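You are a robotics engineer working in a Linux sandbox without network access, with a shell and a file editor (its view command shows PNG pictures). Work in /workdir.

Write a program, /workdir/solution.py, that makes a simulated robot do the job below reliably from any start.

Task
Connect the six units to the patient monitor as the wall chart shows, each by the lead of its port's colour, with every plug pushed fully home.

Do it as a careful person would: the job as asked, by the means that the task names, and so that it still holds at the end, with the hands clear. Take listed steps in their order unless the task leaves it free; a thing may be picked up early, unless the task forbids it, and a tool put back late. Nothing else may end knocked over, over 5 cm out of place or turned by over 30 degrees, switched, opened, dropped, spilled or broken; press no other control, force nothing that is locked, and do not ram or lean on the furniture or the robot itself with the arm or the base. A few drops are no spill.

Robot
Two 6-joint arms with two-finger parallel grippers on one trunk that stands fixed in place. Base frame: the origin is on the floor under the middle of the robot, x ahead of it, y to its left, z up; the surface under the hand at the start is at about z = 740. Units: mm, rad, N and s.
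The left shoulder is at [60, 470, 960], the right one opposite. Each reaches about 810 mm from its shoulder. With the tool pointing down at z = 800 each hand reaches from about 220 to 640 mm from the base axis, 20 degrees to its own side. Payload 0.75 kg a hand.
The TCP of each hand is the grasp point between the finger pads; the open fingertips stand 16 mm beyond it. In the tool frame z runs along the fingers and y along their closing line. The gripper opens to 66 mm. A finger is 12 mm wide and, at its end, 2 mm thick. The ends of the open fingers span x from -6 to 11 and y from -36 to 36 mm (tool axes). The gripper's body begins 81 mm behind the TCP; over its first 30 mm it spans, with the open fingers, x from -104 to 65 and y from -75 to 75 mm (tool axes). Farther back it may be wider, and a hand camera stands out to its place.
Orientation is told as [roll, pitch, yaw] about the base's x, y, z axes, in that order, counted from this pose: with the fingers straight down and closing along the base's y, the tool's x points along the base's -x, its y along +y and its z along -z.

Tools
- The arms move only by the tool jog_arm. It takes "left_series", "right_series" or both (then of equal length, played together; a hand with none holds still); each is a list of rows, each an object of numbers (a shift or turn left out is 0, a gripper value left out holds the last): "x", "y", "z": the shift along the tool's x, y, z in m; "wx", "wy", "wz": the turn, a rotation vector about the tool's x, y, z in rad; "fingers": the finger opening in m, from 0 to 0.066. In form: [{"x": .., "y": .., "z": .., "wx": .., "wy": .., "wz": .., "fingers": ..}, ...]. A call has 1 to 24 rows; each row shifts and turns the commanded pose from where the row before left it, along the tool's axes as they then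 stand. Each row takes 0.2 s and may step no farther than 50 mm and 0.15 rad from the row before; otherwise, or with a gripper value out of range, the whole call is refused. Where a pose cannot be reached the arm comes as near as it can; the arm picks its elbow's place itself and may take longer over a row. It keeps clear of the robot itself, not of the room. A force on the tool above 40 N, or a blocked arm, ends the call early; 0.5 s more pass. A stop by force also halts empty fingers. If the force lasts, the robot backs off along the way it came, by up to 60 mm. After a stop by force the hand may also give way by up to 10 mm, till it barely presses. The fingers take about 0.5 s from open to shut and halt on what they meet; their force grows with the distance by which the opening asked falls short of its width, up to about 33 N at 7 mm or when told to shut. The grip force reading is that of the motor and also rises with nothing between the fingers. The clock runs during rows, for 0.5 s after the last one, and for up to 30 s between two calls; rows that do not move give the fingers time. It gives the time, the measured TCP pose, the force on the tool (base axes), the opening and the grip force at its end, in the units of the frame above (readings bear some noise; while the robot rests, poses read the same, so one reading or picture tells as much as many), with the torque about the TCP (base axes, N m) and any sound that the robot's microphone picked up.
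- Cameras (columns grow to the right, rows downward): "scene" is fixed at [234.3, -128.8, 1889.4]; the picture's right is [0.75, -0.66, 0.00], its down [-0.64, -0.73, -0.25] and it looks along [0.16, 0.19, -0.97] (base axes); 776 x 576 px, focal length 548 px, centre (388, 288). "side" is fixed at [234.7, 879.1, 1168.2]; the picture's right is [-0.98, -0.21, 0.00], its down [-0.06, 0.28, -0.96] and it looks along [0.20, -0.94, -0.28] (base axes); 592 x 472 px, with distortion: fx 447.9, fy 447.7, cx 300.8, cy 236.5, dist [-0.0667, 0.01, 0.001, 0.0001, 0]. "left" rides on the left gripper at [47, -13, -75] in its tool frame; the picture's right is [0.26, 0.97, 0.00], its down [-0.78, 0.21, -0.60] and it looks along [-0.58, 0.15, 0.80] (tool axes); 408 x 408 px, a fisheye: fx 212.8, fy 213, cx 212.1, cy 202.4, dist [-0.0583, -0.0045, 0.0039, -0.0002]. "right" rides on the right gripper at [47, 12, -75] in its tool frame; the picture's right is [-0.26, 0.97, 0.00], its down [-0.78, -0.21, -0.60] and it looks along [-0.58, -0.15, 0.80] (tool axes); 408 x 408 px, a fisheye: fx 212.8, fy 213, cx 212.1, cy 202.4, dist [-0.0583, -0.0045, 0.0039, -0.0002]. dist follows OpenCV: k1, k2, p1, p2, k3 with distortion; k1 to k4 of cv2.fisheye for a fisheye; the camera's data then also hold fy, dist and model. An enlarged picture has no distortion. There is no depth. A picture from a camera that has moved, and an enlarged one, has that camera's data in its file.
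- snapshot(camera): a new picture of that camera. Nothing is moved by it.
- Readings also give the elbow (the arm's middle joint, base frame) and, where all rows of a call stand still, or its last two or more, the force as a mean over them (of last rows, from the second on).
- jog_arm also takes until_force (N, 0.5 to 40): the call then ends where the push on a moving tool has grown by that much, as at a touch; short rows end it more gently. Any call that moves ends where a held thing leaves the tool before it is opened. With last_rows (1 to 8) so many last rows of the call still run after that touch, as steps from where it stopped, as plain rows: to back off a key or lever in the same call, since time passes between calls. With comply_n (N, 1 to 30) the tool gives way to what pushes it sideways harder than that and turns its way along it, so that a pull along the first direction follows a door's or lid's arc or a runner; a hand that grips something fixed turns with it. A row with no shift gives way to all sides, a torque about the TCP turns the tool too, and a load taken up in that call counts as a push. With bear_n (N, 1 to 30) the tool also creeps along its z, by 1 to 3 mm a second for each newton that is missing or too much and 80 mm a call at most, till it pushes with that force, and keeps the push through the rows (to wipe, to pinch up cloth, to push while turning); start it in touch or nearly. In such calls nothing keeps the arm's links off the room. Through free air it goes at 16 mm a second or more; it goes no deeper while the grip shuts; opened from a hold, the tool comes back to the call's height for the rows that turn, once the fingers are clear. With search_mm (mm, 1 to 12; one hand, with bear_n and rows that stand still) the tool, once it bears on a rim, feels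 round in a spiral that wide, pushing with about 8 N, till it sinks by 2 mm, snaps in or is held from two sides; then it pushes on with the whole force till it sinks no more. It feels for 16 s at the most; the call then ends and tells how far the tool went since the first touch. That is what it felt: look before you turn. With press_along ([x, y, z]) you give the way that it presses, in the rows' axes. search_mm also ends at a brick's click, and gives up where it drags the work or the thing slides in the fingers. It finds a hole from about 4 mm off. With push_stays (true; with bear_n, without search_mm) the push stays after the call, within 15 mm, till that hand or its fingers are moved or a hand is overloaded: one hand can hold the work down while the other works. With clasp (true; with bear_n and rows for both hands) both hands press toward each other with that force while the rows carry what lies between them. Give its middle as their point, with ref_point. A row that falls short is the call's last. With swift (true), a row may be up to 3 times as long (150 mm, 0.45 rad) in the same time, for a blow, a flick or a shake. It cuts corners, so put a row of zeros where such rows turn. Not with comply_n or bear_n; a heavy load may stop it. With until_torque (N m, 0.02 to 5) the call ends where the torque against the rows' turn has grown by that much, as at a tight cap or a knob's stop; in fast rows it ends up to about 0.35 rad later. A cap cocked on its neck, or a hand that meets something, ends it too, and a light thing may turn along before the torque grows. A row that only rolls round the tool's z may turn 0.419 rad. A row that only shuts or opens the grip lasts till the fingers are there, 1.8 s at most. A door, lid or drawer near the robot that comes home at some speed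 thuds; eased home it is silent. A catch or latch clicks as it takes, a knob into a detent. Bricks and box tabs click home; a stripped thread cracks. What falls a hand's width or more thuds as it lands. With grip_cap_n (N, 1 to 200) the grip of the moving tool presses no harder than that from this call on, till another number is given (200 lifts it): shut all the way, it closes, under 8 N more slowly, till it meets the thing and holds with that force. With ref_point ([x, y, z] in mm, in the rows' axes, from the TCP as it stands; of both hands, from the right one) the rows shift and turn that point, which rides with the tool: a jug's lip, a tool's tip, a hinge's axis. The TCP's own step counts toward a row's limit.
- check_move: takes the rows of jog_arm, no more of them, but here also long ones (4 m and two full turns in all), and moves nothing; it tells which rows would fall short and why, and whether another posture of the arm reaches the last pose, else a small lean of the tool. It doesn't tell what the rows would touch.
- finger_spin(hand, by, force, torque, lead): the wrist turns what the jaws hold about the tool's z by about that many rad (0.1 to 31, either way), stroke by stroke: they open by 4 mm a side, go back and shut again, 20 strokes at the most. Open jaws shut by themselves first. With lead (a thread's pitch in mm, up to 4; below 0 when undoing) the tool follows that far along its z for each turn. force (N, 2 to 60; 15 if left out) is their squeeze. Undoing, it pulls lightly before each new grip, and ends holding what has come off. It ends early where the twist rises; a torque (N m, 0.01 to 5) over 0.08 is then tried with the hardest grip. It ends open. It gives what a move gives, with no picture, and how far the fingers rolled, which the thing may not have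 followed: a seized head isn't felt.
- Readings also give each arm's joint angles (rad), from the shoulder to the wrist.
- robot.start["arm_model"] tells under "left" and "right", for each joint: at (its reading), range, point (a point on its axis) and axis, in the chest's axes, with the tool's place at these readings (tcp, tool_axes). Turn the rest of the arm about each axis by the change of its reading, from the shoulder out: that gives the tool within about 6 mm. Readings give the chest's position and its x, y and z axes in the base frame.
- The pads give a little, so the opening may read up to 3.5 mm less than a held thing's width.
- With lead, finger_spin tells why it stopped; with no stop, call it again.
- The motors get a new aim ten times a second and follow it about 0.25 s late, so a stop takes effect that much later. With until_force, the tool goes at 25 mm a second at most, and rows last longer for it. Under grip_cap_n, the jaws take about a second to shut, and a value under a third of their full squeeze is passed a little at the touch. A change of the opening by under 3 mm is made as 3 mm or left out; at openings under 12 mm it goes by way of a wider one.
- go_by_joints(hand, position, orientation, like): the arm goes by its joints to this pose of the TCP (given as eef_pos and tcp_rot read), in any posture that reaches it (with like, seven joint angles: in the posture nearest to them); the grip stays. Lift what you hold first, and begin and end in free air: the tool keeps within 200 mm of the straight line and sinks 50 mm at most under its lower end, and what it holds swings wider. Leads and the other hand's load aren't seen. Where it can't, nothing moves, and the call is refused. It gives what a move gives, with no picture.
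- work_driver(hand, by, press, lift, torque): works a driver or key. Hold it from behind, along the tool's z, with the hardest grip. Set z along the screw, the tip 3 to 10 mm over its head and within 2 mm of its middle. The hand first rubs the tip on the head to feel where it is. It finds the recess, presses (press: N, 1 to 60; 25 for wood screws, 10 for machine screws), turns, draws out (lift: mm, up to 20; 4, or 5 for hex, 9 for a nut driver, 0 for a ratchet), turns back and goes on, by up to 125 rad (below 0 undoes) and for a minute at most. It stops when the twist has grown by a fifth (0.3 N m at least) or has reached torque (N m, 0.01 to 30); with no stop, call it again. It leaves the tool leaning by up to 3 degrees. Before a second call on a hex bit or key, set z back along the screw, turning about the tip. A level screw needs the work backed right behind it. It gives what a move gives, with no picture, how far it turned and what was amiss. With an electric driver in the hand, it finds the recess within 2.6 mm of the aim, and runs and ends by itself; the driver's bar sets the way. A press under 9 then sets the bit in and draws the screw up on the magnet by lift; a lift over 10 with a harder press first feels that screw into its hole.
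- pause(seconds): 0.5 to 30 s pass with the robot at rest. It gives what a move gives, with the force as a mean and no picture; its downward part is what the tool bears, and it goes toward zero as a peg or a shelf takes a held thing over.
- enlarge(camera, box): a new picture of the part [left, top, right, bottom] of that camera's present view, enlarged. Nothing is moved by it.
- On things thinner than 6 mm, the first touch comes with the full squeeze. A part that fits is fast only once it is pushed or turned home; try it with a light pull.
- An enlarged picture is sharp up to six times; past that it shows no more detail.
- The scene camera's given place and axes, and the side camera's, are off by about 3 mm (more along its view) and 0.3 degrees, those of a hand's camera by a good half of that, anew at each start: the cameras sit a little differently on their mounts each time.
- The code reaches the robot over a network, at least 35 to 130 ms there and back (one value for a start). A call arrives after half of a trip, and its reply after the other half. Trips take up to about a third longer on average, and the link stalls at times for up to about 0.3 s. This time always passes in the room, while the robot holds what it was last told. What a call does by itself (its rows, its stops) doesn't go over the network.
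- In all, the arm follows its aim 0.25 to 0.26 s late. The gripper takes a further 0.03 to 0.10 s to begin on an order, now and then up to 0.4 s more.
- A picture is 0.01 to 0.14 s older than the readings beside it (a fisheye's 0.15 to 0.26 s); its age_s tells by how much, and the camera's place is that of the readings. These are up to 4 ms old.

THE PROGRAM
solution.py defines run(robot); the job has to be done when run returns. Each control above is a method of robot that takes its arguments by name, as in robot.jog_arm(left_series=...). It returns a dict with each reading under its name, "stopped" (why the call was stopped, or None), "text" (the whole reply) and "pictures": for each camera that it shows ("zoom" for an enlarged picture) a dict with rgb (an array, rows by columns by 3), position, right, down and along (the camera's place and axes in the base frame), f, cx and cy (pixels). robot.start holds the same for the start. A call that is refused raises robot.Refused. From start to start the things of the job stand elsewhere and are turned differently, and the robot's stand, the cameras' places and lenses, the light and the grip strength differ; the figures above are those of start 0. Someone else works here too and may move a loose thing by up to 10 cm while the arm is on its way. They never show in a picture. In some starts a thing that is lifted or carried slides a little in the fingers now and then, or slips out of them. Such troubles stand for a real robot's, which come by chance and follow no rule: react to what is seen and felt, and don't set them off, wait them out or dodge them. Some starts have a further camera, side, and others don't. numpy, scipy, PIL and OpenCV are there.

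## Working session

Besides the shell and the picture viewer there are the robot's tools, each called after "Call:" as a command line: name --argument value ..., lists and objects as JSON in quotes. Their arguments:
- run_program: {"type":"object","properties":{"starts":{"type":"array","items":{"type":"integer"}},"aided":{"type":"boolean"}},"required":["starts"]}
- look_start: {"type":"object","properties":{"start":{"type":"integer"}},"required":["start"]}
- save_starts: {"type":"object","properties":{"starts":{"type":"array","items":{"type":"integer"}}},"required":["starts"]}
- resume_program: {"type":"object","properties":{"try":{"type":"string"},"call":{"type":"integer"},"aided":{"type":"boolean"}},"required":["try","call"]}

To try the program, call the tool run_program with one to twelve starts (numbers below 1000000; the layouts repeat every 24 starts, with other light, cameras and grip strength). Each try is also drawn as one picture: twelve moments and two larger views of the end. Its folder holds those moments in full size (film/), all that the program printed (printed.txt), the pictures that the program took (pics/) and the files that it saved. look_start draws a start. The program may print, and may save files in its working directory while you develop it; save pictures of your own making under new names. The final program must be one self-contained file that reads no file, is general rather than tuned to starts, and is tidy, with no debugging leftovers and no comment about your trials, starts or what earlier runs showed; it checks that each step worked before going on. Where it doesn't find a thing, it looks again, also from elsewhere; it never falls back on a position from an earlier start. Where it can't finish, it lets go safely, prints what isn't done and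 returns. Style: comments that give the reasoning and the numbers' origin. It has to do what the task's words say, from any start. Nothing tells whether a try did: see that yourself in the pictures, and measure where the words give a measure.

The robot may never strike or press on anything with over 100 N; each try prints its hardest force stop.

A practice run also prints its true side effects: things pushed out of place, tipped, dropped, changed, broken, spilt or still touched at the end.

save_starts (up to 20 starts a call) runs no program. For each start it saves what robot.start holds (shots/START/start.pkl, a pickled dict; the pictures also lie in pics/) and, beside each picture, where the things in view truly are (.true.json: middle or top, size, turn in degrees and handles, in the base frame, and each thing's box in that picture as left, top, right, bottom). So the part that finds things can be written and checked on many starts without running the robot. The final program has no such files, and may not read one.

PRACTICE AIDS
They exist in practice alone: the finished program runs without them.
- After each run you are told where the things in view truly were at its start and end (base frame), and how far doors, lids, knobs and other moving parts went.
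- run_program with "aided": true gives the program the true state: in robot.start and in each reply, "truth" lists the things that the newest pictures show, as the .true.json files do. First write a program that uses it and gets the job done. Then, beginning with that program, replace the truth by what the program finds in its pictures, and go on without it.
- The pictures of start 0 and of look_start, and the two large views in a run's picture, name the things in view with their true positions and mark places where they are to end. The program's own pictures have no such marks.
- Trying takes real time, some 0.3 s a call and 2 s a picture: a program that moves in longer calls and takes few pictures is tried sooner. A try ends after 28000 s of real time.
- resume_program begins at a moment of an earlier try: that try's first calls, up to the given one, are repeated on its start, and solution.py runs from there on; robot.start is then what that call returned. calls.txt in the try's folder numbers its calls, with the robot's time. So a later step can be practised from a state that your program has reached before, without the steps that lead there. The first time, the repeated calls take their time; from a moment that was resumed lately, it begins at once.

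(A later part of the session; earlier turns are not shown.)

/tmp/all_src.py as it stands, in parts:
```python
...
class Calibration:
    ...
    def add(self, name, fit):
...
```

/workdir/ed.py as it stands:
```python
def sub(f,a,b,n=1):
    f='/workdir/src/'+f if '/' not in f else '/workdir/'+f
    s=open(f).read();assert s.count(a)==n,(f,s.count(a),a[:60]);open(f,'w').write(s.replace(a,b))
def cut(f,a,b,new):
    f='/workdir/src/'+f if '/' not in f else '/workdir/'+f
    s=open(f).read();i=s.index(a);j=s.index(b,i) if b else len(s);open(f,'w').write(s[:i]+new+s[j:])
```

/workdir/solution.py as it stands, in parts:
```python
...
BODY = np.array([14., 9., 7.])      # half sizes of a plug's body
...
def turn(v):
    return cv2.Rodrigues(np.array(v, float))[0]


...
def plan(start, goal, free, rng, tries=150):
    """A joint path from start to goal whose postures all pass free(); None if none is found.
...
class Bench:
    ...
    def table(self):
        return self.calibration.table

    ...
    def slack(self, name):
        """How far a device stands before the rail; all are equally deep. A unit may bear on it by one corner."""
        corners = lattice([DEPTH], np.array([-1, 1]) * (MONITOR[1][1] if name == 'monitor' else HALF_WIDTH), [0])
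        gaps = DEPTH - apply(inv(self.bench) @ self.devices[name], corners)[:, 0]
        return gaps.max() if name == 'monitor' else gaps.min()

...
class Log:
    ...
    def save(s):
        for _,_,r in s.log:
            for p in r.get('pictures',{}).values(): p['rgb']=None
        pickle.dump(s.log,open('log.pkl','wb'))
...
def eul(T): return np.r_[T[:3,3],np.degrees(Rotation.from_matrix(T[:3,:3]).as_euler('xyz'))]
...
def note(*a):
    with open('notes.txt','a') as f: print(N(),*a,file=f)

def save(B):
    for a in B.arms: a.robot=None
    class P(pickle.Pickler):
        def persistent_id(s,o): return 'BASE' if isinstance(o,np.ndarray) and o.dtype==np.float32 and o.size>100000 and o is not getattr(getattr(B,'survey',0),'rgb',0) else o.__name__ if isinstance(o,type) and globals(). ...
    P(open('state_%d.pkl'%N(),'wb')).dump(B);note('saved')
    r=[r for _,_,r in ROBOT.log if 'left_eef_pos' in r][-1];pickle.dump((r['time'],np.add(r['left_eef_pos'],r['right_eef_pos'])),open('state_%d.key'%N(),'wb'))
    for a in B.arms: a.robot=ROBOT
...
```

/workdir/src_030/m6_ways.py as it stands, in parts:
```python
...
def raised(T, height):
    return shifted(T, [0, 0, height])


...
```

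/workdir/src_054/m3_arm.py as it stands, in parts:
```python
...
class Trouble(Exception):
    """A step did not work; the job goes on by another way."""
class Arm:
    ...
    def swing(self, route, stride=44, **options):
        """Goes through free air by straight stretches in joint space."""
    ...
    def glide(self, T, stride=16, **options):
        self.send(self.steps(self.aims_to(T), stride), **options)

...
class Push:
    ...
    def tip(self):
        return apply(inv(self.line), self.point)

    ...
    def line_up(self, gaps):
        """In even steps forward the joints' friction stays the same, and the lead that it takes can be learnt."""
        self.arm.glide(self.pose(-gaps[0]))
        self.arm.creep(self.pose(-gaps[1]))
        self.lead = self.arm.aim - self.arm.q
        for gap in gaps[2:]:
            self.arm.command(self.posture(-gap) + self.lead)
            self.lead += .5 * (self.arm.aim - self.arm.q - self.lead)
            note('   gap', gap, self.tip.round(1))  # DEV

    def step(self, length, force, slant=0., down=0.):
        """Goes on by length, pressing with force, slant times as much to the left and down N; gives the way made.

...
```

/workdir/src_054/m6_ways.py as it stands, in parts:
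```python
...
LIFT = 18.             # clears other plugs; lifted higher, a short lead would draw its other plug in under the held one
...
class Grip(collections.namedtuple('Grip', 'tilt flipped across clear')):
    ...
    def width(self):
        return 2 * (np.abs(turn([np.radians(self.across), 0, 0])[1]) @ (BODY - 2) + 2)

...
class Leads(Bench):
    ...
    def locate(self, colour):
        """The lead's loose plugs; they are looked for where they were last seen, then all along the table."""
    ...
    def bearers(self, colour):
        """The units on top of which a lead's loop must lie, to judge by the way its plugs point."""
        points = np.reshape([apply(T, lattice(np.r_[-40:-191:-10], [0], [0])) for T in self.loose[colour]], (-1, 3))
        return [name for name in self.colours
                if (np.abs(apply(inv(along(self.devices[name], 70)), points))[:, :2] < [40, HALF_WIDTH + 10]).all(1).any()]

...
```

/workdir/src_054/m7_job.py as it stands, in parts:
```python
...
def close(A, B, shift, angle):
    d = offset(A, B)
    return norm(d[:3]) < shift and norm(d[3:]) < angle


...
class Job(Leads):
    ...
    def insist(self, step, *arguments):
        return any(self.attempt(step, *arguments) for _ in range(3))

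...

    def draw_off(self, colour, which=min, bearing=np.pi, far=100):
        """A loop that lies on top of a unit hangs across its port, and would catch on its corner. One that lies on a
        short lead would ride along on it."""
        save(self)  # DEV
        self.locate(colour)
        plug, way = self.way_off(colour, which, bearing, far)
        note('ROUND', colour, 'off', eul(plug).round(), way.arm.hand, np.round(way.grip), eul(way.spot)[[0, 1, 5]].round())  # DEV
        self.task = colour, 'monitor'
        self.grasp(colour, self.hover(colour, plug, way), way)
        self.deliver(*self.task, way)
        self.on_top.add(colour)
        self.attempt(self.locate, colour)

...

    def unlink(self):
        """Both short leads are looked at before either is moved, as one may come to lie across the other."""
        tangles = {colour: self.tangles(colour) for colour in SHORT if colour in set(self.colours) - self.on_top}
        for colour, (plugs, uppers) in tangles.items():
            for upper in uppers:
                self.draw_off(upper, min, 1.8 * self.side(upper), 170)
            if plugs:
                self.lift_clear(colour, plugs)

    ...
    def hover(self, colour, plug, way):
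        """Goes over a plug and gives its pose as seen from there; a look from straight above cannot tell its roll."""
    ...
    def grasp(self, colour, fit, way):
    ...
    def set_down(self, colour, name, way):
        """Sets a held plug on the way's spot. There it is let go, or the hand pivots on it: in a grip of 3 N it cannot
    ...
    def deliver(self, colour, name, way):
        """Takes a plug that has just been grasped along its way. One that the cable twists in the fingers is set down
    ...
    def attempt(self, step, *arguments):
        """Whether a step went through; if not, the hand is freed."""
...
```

```bash
cd /workdir && cat > t95.py <<'E'
import glob,re,collections
C=collections.Counter();S=collections.defaultdict(set)
for f in sorted(glob.glob('runs/05[34]*/notes.txt')):
    for l in open(f):
        if 'TROUBLE' in l or 'FURTHER' in l:
            t=re.sub(r'red|blue|yellow|orange|green|black|left|right|\d+','',l.split(' ',1)[1].strip())[:70]
            C[t]+=1;S[t].add(f[14:-10])
for t,n in C.most_common(): print(n,t,sorted(S[t]))
E
python3 t95.py; grep -h "shut " runs/05[34]*/notes.txt | awk '$5>19.5 {print $3,$5,$6}' | sort -n | uniq -c | awk '$2>18.5' | tr '\n' ';'
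```

```text
18 TROUBLE the  port of the  unit was not found ['249', '294']
17 TROUBLE the  plug lies out of reach ['233', '255', '257', '277']
12 TROUBLE the  lead cannot be taken by its cable ['233', '249', '255']
10 TROUBLE the  arm was stopped: stopped in row  ( hand): the force on th ['249', '255']
6 TROUBLE the fingers shut on  mm, not on the  plug alone ['233', '255', '257', '297']
6 TROUBLE the  plug is no longer where it was ['249', '255']
5 TROUBLE the  arm was stopped: out of reach ['249', '273', '297']
5 TROUBLE the  arm was stopped: stopped ( hand): the force on the tool p ['254', '255', '294']
4 TROUBLE no loose  plug was found ['242', '249', '253']
4 FURTHER the  arm was stopped: stopped in row  ( hand): the force on th ['249']
2 TROUBLE the  plug is not seen in the fingers ['270', '297']
1 TROUBLE the cameras find no place to look from ['238']
1 TROUBLE something lies under the fingers ['249']
1 TROUBLE the  port of the  unit was not seen ['249']
1 TROUBLE a device that stands off the rail cannot be reached ['255']
1 TROUBLE the  plug sits askew in the fingers ['260']
1 TROUBLE the  cable is no longer where it was ['294']
      6 the shut on;      1 18.7 21.0 1;      1 18.9 20.6 6.5;      1 19.1 20.6 6.5;      1 19.2 20.6 6.5;      1 19.5 20.6 1;      1 19.6 20.5 5.0;      1 19.7 20.3 5.0;      1 19.8 20.5 5.0;      2 19.8 21.1 6.5;      2 19.9 21.1 6.5;      1 20.0 21.1 6.5;      1 20.1 20.5 5.0;      1 21.2 20.9 1;      1 21.4 21.2 1;      2 21.4 21.2 5.0;      1 21.5 19.8 6.5;      1 21.6 21.2 1;
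```

```bash
cd /workdir && cat > e_.py <<'E'
from ed import *
cut('m7_job.py','    def draw_off(self','    def unlink(self','''    def take(self, colour, planner, *arguments):
        """Grasps the plug that a planner chooses, and gives the rest of its plan. That is made anew if the plug, seen
        from nearer, turns out to lie otherwise."""
        self.task = colour, 'monitor'
        for _ in range(3):
            plug, way, *rest = planner(colour, *arguments)
            note('ROUND', colour, planner.__name__, eul(plug).round(), way.arm.hand, np.round(way.grip), eul(way.spot)[[0, 1, 5]].round())  # DEV
            fit = self.hover(colour, plug, way)
            if close(plug, fit.pose, 10, .17):
                self.grasp(colour, fit, way)
                return way, *rest
            plug[:] = fit.pose
        raise Trouble(f'the {colour} plug is not seen well enough')

    def draw_off(self, colour, which=min, bearing=np.pi, far=100):
        """A loop that lies on top of a unit hangs across its port, and would catch on its corner. One that lies on a
        short lead would ride along on it."""
        save(self)  # DEV
        self.locate(colour)
        self.deliver(colour, 'monitor', *self.take(colour, self.way_off, which, bearing, far))
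        self.on_top.add(colour)
        self.attempt(self.locate, colour)

    def undrape(self):
        """A unit that is backed up far would take along a loop that still lies on it, and its plugs out of reach."""
        for colour in sorted(self.draped.intersection(self.colours)):
            if self.insist(self.draw_off, colour) and any(self.slack(name) > 35 for name in self.bearers(colour)):
                self.insist(self.draw_off, colour, max, np.pi, 80)

    def lift_clear(self, colour, plugs):
        """A short lead that is linked with a long one would drag it across the table. Lifted, it sheds it."""
        save(self)  # DEV
        way, path = self.take(colour, self.way_aloft, plugs)
        way.arm.glide(raised(way.arm.pose, LIFT))
        way.arm.swing(path, stride=22, rest=3)
        self.set_down(*self.task, way)
        self.on_top.add(colour)
        self.strayed[colour] = False  # with the inner plug taken first, the other is not dragged
        self.attempt(self.locate, colour)

''')
sub('m6_ways.py','return 2 * (np.abs(turn([np.radians(self.across), 0, 0])[1]) @ (BODY - 2) + 2)','return 2 * np.abs(turn([np.radians(self.across), 0, 0])[1]) @ BODY')
sub('m3_arm.py','''        """In even steps forward the joints' friction stays the same, and the lead that it takes can be learnt."""''','''        """In even steps forward the joints' friction stays the same, and the lead that it takes can be learnt. A nose
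        that falls farther behind than friction can explain has met something."""''')
sub('m3_arm.py','''            note('   gap', gap, self.tip.round(1))  # DEV
''','''            note('   gap', gap, self.tip.round(1))  # DEV
            if self.tip[0] < -gap - 6.5:
                return
''')
E
python3 e_.py && python3 build.py && awk 'length>120 {print FILENAME": "FNR": "length}' solution.py | wc -l; awk 'length>120 && !/# DEV/ {print FILENAME":"FNR": "$0}' src/m*.py
```

```text
src/m1_geom.py:5: plug: find it, grasp it, see how it sits in the fingers, sight its port and push until it snaps. At the end every plug is
src/m2_vision.py:140:         return lambda inner, outer: dark_edge(inner, outer) * ramp(np.ptp(inner, axis=-1) / (outer.mean(-1) + 5), .25, .16)
src/m2_vision.py:367:               [lattice([25], (-6, 0, 6)), lattice((-28, -22), (-12, 12))] + [lattice((-8, 0, 8), [y]) for y in (-18, 18)],
src/m4_room.py:12:     grid = np.array(list(itertools.product(*(np.linspace(a, b, int((b - a) / spacing) + 2) for a, b in zip(low, high)))))
src/m4_room.py:30:     fingers = [np.c_[x, side * (opening / 2 + y), z] for x in (near, far) for y in (0 * thick, thick) for side in (-1, 1)]
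src/m4_room.py:73:         aim = start + rng.uniform(-.1, 1.1) * (goal - start) + rng.normal([0, -.3, -.05, 0, 0, 0], [.2, .25, .25, .4, .4, .4])
src/m5_scene.py:9: TOP = {'red': 116, 'blue': 92, 'yellow': 116, 'orange': 88, 'green': 66, 'black': 66}  # over the port, with cuff or button
src/m5_scene.py:213:             found = find_plate(view, port @ upright([0, 0, 0], yaw), colour, np.r_[-reach:reach:3.], np.r_[-reach:reach:1.5], other)
src/m5_scene.py:217:             turned = [nudge(T, np.r_[yaw * ROW[colour], 0, 0, 0, 0, yaw]) for T in guesses for yaw in (.2, -.2, .4, -.4)]
src/m5_scene.py:223:                     guesses.append(along(upright(view.on_level(view.project(plug[:3, 3]), port[2, 3]), yaw_of(plug)), BODY[0]))
src/m6_ways.py:75:              if abs(np.degrees(roll_of(plug)) + first + more) < 33 and (colour in ROUND or abs(first + more) < 29 or not to_port)]
src/m6_ways.py:309:         costs = (2500 * (self.survey.clutter(zones, colour) * ~vacated).mean(1) + .6 * norm(moves) + 70 * np.abs(strains)
src/m6_ways.py:350:         for spot in [T for T, _ in self.spots(colour, plug, name) if self.outward(colour, T) > beyond] if takers else ():
src/m6_ways.py:371:             takers = [arm for arm in takers if all(way.arm is not arm or way.grip.flipped for way, _, _ in holds)] or takers
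src/m6_ways.py:385:             return min(self.ways_in(colour, plug, name, self.arms, leans), key=lambda option: option[0], default=[None])[-1]
src/m6_ways.py:396:                 if (np.abs(apply(inv(along(self.devices[name], 70)), points))[:, :2] < [40, HALF_WIDTH + 10]).all(1).any()]
src/m6_ways.py:443:         seen = cv2.erode(np.uint8(np.all([view.shows(P) & ~self.hidden(view, P) for view in views], 0)), np.ones((15, 15)))
src/m6_ways.py:444:         covers = {other: [np.float32(view.cover(P, other)) for view in views] for other in COLOURS if other not in ROUND}
src/m6_ways.py:445:         apart = {other: (seen * (a > .5) * (cv2.dilate(b, np.ones((15, 15))) < .2)).sum() for other, (a, b) in covers.items()}
src/m6_ways.py:481:             holds = self.holds(plug, [grip for grip in shifting_grips(colour, plug) if abs(grip.across) < 21], self.arms)
src/m6_ways.py:514:         costs = (1500 * self.survey.clutter(zones, colour).mean(1) + .3 * norm(moves) + 9 * np.maximum(0, 60 - norm(moves))
src/m7_job.py:272:         arm.glide(max(ways_out, key=lambda T: bool(path := arm.follow(arm.q, [T])) and free(np.array(path)).all()), rest=2)
src/m7_job.py:316:             seen = [apply(inv(strand), T[:3, 3]) for T in find_shapes(arm.view(middle, 35), CABLE_SHAPE, colour, middle, 40, self.hidden)
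src/m7_job.py:463:         plug = Fit(arm.view(fit.pose[:3, 3], 35), fit.pose, spread(1.5, 1.5, 1.5, .05, .01, .01), plug_model(colour, True)).poseTraceback (most recent call last):
  File "/workdir/build.py", line 13, in <module>
    compile(out,'solution.py','exec')
    ~~~~~~~^^^^^^^^^^^^^^^^^^^^^^^^^^
  File "solution.py", line 2464
    for _ in range(3):
    ^^^
IndentationError: expected an indented block after 'except' statement on line 2463
```

```bash
cd /workdir && cat src/m1_geom.py src/m4_room.py
```

```text
"""Connects six units to a patient monitor, each by the lead of its port's colour.

Only the hand cameras are used. Each arm first learns its joints' zero errors from looks at the monitor. The monitor
and the units slide more easily than a plug goes in, so they are eased back against the rail behind them. Then, plug by
plug: find it, grasp it, see how it sits in the fingers, sight its port and push until it snaps. At the end every plug is
looked at once more.
"""
import collections
import itertools

import cv2
import numpy as np
from scipy.spatial import ConvexHull
from scipy.spatial.transform import Rotation

# ---------------------------------------------------------------- the things
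# Sizes are in mm, measured in calibrated pictures. A device's frame lies on its face at the middle of its
# port (of the row of ports, for the monitor), x into the device, z up. A plug's frame lies in the middle of
# its body, x towards the tip.
TABLE = 740.
PORT_HEIGHT = 40.
PLATE = (30., 26.)                  # the coloured plate round each port
ROW = {'yellow': 90., 'red': 54., 'blue': 18., 'green': -18., 'black': -54., 'orange': -90.}  # plates on the monitor
COLOURS = tuple(ROW)
BODY = np.array([14., 9., 7.])      # half sizes of a plug's body
RELIEF = 12.                        # the cone between body and cable
TIP = {'yellow': 30., 'red': 9., 'blue': 9., 'green': 13., 'black': 9.5, 'orange': 30.}
SHORT = ('yellow', 'orange')              # leads of 300 mm
LONG = ('red', 'blue', 'green', 'black')  # leads of 500 mm
ROUND = ('yellow', 'black', 'orange')     # these tips go in at any roll


# ---------------------------------------------------------------- poses
def frame(R=np.eye(3), t=(0, 0, 0)):
    T = np.eye(4)
    T[:3, :3], T[:3, 3] = R, t
    return T


def turn(v):
    return cv2.Rodrigues(np.array(v, float))[0]


def turn_of(R):
    return Rotation.from_matrix(R).as_rotvec()


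def inv(T):
    return frame(T[:3, :3].T, -T[:3, :3].T @ T[:3, 3])


def apply(T, P):
    return np.asarray(P, float) @ T[:3, :3].T + T[:3, 3]


def norm(v):
    return np.linalg.norm(v, axis=-1)


def unit(v):
    return v / (norm(v)[..., None] + 1e-12)


def wrap(a):
    return (a + np.pi) % (2 * np.pi) - np.pi


def nudge(T, d):
    """T shifted by d[:3] and turned by d[3:], in its own axes."""
    return T @ frame(turn(d[3:]), d[:3])


def offset(A, B):
    """The nudge that takes A to B."""
    D = inv(A) @ B
    return np.r_[D[:3, 3], turn_of(D[:3, :3])]


def adjoint(T):
    """Rewrites a small nudge of the frame T as one of the frame that T is given in."""
    R = T[:3, :3]
    return np.block([[R, np.cross(T[:3, 3], R.T).T], [np.zeros((3, 3)), R]])


def shifted(T, d):
    return frame(T[:3, :3], T[:3, 3] + d)


def along(T, x, y=0., z=0.):
    return T @ frame(t=[x, y, z])


def upright(p, yaw):
    return frame(turn([0, 0, yaw]), p)


def yaw_of(T):
    return np.arctan2(T[1, 0], T[0, 0])


def roll_of(T):
    return np.arctan2(T[2, 1], T[2, 2])


def rolled(T, angle):
    return T @ frame(turn([angle, 0, 0]))


def level(T):
    return upright(T[:3, 3], yaw_of(T))


def raised(T, height):
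    return shifted(T, [0, 0, height])


def lattice(*axes):
    return np.array(list(itertools.product(*axes)), float)


def spread(*sigma):
    return np.diag(np.square(sigma))


# ---------------------------------------------------------------- the arms' geometry
# Link lengths, joint senses and ranges are those of robot.start["arm_model"].
DOWN = np.diag([-1., 1., -1.])
SHOULDER = {'left': np.array([60., 470., 960.]), 'right': np.array([60., -470., 960.])}
SENSE = {'left': np.array([-1., 1., 1., -1., 1., -1.]), 'right': np.ones(6)}
UPPER, FORE, HAND = np.array([59.55, 0., 300.]), 300., 199.75
LOW = np.array([-3.05, -1.81, .04, -3.05, -1.83, -3.05])
HIGH = np.array([3.05, 1.22, 3.10, 3.05, 2.19, 3.05])


def about(axis, angle):
    """Turns about a coordinate axis, for an array of angles."""
    i, j = (axis + 1) % 3, (axis + 2) % 3
    R = np.zeros(np.shape(angle) + (3, 3))
    R[..., axis, axis] = 1
    R[..., i, i] = R[..., j, j] = np.cos(angle)
    R[..., j, i] = np.sin(angle)
    R[..., i, j] = -R[..., j, i]
    return R


def links(hand, q):
    """For joint angles q[..., 6]: a point on each joint's axis, these axes, the tool's axes and the TCP."""
    upper = about(2, q[..., 0]) @ about(1, q[..., 1])
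    fore = upper @ about(1, q[..., 2]) @ about(2, q[..., 3])
    R = fore @ about(1, q[..., 4]) @ about(2, q[..., 5])
    elbow = SHOULDER[hand] + upper @ UPPER
    wrist = elbow + FORE * fore[..., 2]
    zero = 0 * elbow
    points = np.stack([zero + SHOULDER[hand]] * 2 + [elbow] + [wrist] * 3, -2)
    axes = np.stack([zero + [0, 0, 1], upper[..., 1], upper[..., 1], fore[..., 2], fore[..., 1], R[..., 2]], -2)
    return points, axes, R, wrist + HAND * R[..., 2]


def forward(hand, q):
    return frame(*links(hand, q)[2:])


def jacobian(hand, q):
    """The tool's nudge for each radian of each joint."""
    points, axes, R, tcp = links(hand, q)
    return np.vstack([R.T @ np.cross(axes, tcp - points).T, R.T @ axes.T])


def postures(hand, T):
    """The two elbow-up postures (wrist bent either way) that put the tool at T."""
    w = T[:3, 3] - HAND * T[:3, 2] - SHOULDER[hand]
    upper, lean = norm(UPPER), np.arctan2(UPPER[0], UPPER[2])
    c = (w @ w - upper ** 2 - FORE ** 2) / (2 * upper * FORE)
    if abs(c) > .995:
        return []
    bend, waist = np.arccos(c), np.arctan2(w[1], w[0])
    shoulder = np.arctan2(np.hypot(w[0], w[1]), w[2]) - np.arctan2(FORE * np.sin(bend), upper + FORE * c) - lean
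    M = (about(2, waist) @ about(1, shoulder + bend + lean)).T @ T[:3, :3]
    wrist = np.arccos(np.clip(M[2, 2], -1, 1))
    return [np.array([waist, shoulder, bend + lean, np.arctan2(s * M[1, 2], s * M[0, 2]), s * wrist,
                      np.arctan2(s * M[2, 1], -s * M[2, 0])]) for s in (1, -1)]


def nearest(hand, T, q):
    return min((q + wrap(s - q) for s in postures(hand, T)), key=lambda s: np.abs(s - q).sum(), default=None)


def weight_torque(hand, q):
    """N m that gravity puts on each joint, from rough masses (kg) of upper arm, forearm and hand."""
    points, axes, R, tcp = links(hand, q)
    torque = np.zeros(6)
    for mass, place, joints in ((.8, .3 * points[1] + .7 * points[2], 2), (.75, .47 * points[2] + .53 * points[3], 3),
                                (1., tcp - 110 * R[:, 2] - 10 * R[:, 0], 6)):
        torque[:joints] += (np.cross(place - points, [0, 0, -9.81e-3 * mass]) * axes).sum(1)[:joints]
    return torque
from m3_arm import *

# ---------------------------------------------------------------- keeping clear
def box(T, low, high, margin):
    """An obstacle: the box from low to high in the frame T, to be cleared by margin."""
    low, high = np.array(low, float), np.array(high, float)
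    return inv(along(T, *(low + high) / 2)), (high - low) / 2, margin


def shell(low, high, spacing=24):
    """Points on the faces of a box."""
    grid = np.array(list(itertools.product(*(np.linspace(a, b, int((b - a) / spacing) + 2) for a, b in zip(low, high)))))
    return grid[(np.isclose(grid, low) | np.isclose(grid, high)).any(1)]


# The hand in the tool frame, from side views of it: sections through a finger (z, the two ends in x, thickness),
# and the finger rail, the motor, the camera, and the housing that stands out on the other side.
FINGER_SECTIONS = np.array([[16, 0, 10, 2], [0, -5, 13, 9], [-18, -12, 17, 17], [-37, -20, 24, 26], [-48, -27, 30, 29],
                            [-76, -20, 20, 29]], float)
HAND_POINTS = np.vstack([shell([-20, -79, -105], [20, 79, -75]), shell([-36, -32, -150], [33, 32, -90]),
                         shell([44, -25, -92], [66, 25, -72]),
                         [[x, y, z] for y in (-25, 0, 25)
                          for x, z in ((-102, -94), (-113, -116), (-73, -137), (-66, -112), (-84, -103), (-93, -128))]])
ARM_RADIUS = 36.


def hand_points(opening):
    z = np.r_[16:-40:-9, -48, -62]
    near, far, thick = (np.interp(-z, -FINGER_SECTIONS[:, 0], column) for column in FINGER_SECTIONS[:, 1:].T)
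    fingers = [np.c_[x, side * (opening / 2 + y), z] for x in (near, far) for y in (0 * thick, thick) for side in (-1, 1)]
    return np.vstack(fingers + [HAND_POINTS])


def clearance(arm, qs, boxes, opening, held=None, share=1):
    """For each posture, how many mm the arm (and a held plug's points) keeps beyond a share of the boxes' margins."""
    joints, _, R, tcp = links(arm.hand, np.atleast_2d(qs))
    local = hand_points(opening) if held is None else np.vstack([hand_points(opening), held])
    hand = local @ R.transpose(0, 2, 1) + tcp[:, None]
    elbow, wrist = joints[:, 2:3], joints[:, 3:4]
    limbs = np.hstack([elbow + np.linspace(0, 1, 8)[:, None] * (wrist - elbow), wrist + 35 * R[:, None, :, 2]])
    points = np.hstack([hand, limbs])
    radii = np.r_[np.zeros(len(local)), np.full(limbs.shape[1], ARM_RADIUS)]
    # The hand must also stay off its own upper arm.
    upper = elbow - SHOULDER[arm.hand]
    lever = hand - SHOULDER[arm.hand]
    foot = np.clip((lever * upper).sum(-1) / (UPPER @ UPPER), 0, 1)
    least = norm(lever - foot[..., None] * upper).min(1) - 75
    middle = (points.min((0, 1)) + points.max((0, 1))) / 2
    extent = np.ptp(points, axis=(0, 1)) / 2 + ARM_RADIUS
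    for into, half, margin in boxes:
        if (np.abs(apply(into, middle)) - np.abs(into[:3, :3]) @ extent - half).max() < margin + 30:
            beyond = np.abs(apply(into, points)) - half
            distance = norm(np.maximum(beyond, 0)) + np.minimum(beyond.max(-1), 0)
            least = np.minimum(least, (distance - radii).min(1) - share * margin)
    return np.minimum(least, 30)


def plan(start, goal, free, rng, tries=150):
    """A joint path from start to goal whose postures all pass free(); None if none is found.

    Two random trees grow towards each other (RRT-connect); the path is then straightened.
    """
    def open_way(a, b):
        qs = np.linspace(a, b, int(norm((b - a) * [3, 3, 3, 1, 1.5, 1]) / .07) + 2)[1:]
        return free(qs[::-4]).all() and free(qs).all()

    if open_way(start, goal):
        return [goal]
    trees = [[start]], [[goal]]
    for i in range(tries):
        grown, other = trees[i % 2], trees[1 - i % 2]
        # Raising the arm is what mostly helps, so the samples lean that way.
        aim = start + rng.uniform(-.1, 1.1) * (goal - start) + rng.normal([0, -.3, -.05, 0, 0, 0], [.2, .25, .25, .4, .4, .4])
        branch = min(grown, key=lambda path: norm(path[-1] - aim))
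        aim = branch[-1] + (aim - branch[-1]) * min(1, rng.uniform(.2, 1.5) / norm(aim - branch[-1]))
        if not open_way(branch[-1], aim):
            continue
        grown.append(branch + [aim])
        for rest in sorted(other, key=lambda path: norm(path[-1] - aim))[:2]:
            if open_way(aim, rest[-1]):
                path = (grown[-1] + rest[::-1])[::-1 if i % 2 else 1]
                route, at = [], 0
                while at < len(path) - 1:
                    at = next(k for k in range(len(path) - 1, at, -1) if k == at + 1 or open_way(path[at], path[k]))
                    route.append(path[at])
                return route
    return None


# ---------------------------------------------------------------- calibration
class Calibration:
    """Finds the joints' zero errors, the cameras' mounts, the table's height and the devices' places together.

    The readings are degrees off, but by constant errors of the joints. Every sighting of an upright device
    whose port lies at a known height constrains these errors, and a least-squares fit over all sightings
    leaves about 0.5 mm.
    """
    # Doubt before any sighting: waist, shoulder, elbow and the three wrist joints, then the camera's mount.
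    ARM_DOUBT = np.array([.03, .012, .012, .08, .05, .08, 2.5, 2.5, 2.5, .004, .004, .004])

    def __init__(self, arms):
        self.arms, self.sightings, self.devices, self.table = arms, [], {}, TABLE
        self.cov = spread(*np.tile(self.ARM_DOUBT, len(arms)), 2.)

    def slopes(self, name, arm, q):
        """How the device's pose as seen from posture q changes with each unknown."""
        T, tool = self.devices[name], forward(arm.hand, q)
        first = 12 * len(self.arms)
        a, d = 12 * self.arms.index(arm), first + 1 + 3 * list(self.devices).index(name)
        J = np.zeros((6, first + 1 + 3 * len(self.devices)))
        J[:, a:a + 6] = -adjoint(inv(T) @ tool) @ jacobian(arm.hand, q)
        J[:, a + 6:a + 12] = -adjoint(inv(T) @ tool @ arm.mount)
        J[2, first] = J[0, d] = J[1, d + 1] = J[5, d + 2] = 1
        return J

    def doubt(self, name, arm, q):
        J = self.slopes(name, arm, q)
        return J @ self.cov @ J.T

    def add(self, name, fit):
        self.sightings.append((name, fit.view, inv(fit.view.pose) @ fit.pose, *fit.evidence()))
        self.devices.setdefault(name, fit.pose)
        first, count = 12 * len(self.arms), len(self.devices)
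        prior = np.r_[np.tile(self.ARM_DOUBT, len(self.arms)), 2., np.tile([300, 300, 1], count)] ** -2.
        for _ in range(4):
            for key, T in self.devices.items():
                self.devices[key] = upright([*T[:2, 3], self.table + PORT_HEIGHT], yaw_of(T))
            known = np.concatenate([np.r_[arm.offsets, offset(arm.given_mount, arm.mount)] for arm in self.arms])
            H, g = np.diag(prior), -prior * np.r_[known, self.table - TABLE, np.zeros(3 * count)]
            for key, view, seen, info, pull in self.sightings:
                view.place()
                J = self.slopes(key, view.arm, view.readings + view.arm.offsets)
                miss = offset(seen, inv(view.pose) @ self.devices[key])
                H, g = H + J.T @ info @ J, g + J.T @ (pull - info @ miss)
            step = np.linalg.solve(H, g)
            for arm, change in zip(self.arms, step[:first].reshape(-1, 12)):
                arm.offsets, arm.mount = arm.offsets + change[:6], nudge(arm.mount, change[6:])
            self.table += step[first]
            for key, (x, y, yaw) in zip(list(self.devices), step[first + 1:].reshape(-1, 3)):
                self.devices[key] = nudge(self.devices[key], np.array([x, y, step[first], 0, 0, yaw]))
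        self.cov = np.linalg.inv(H)
```

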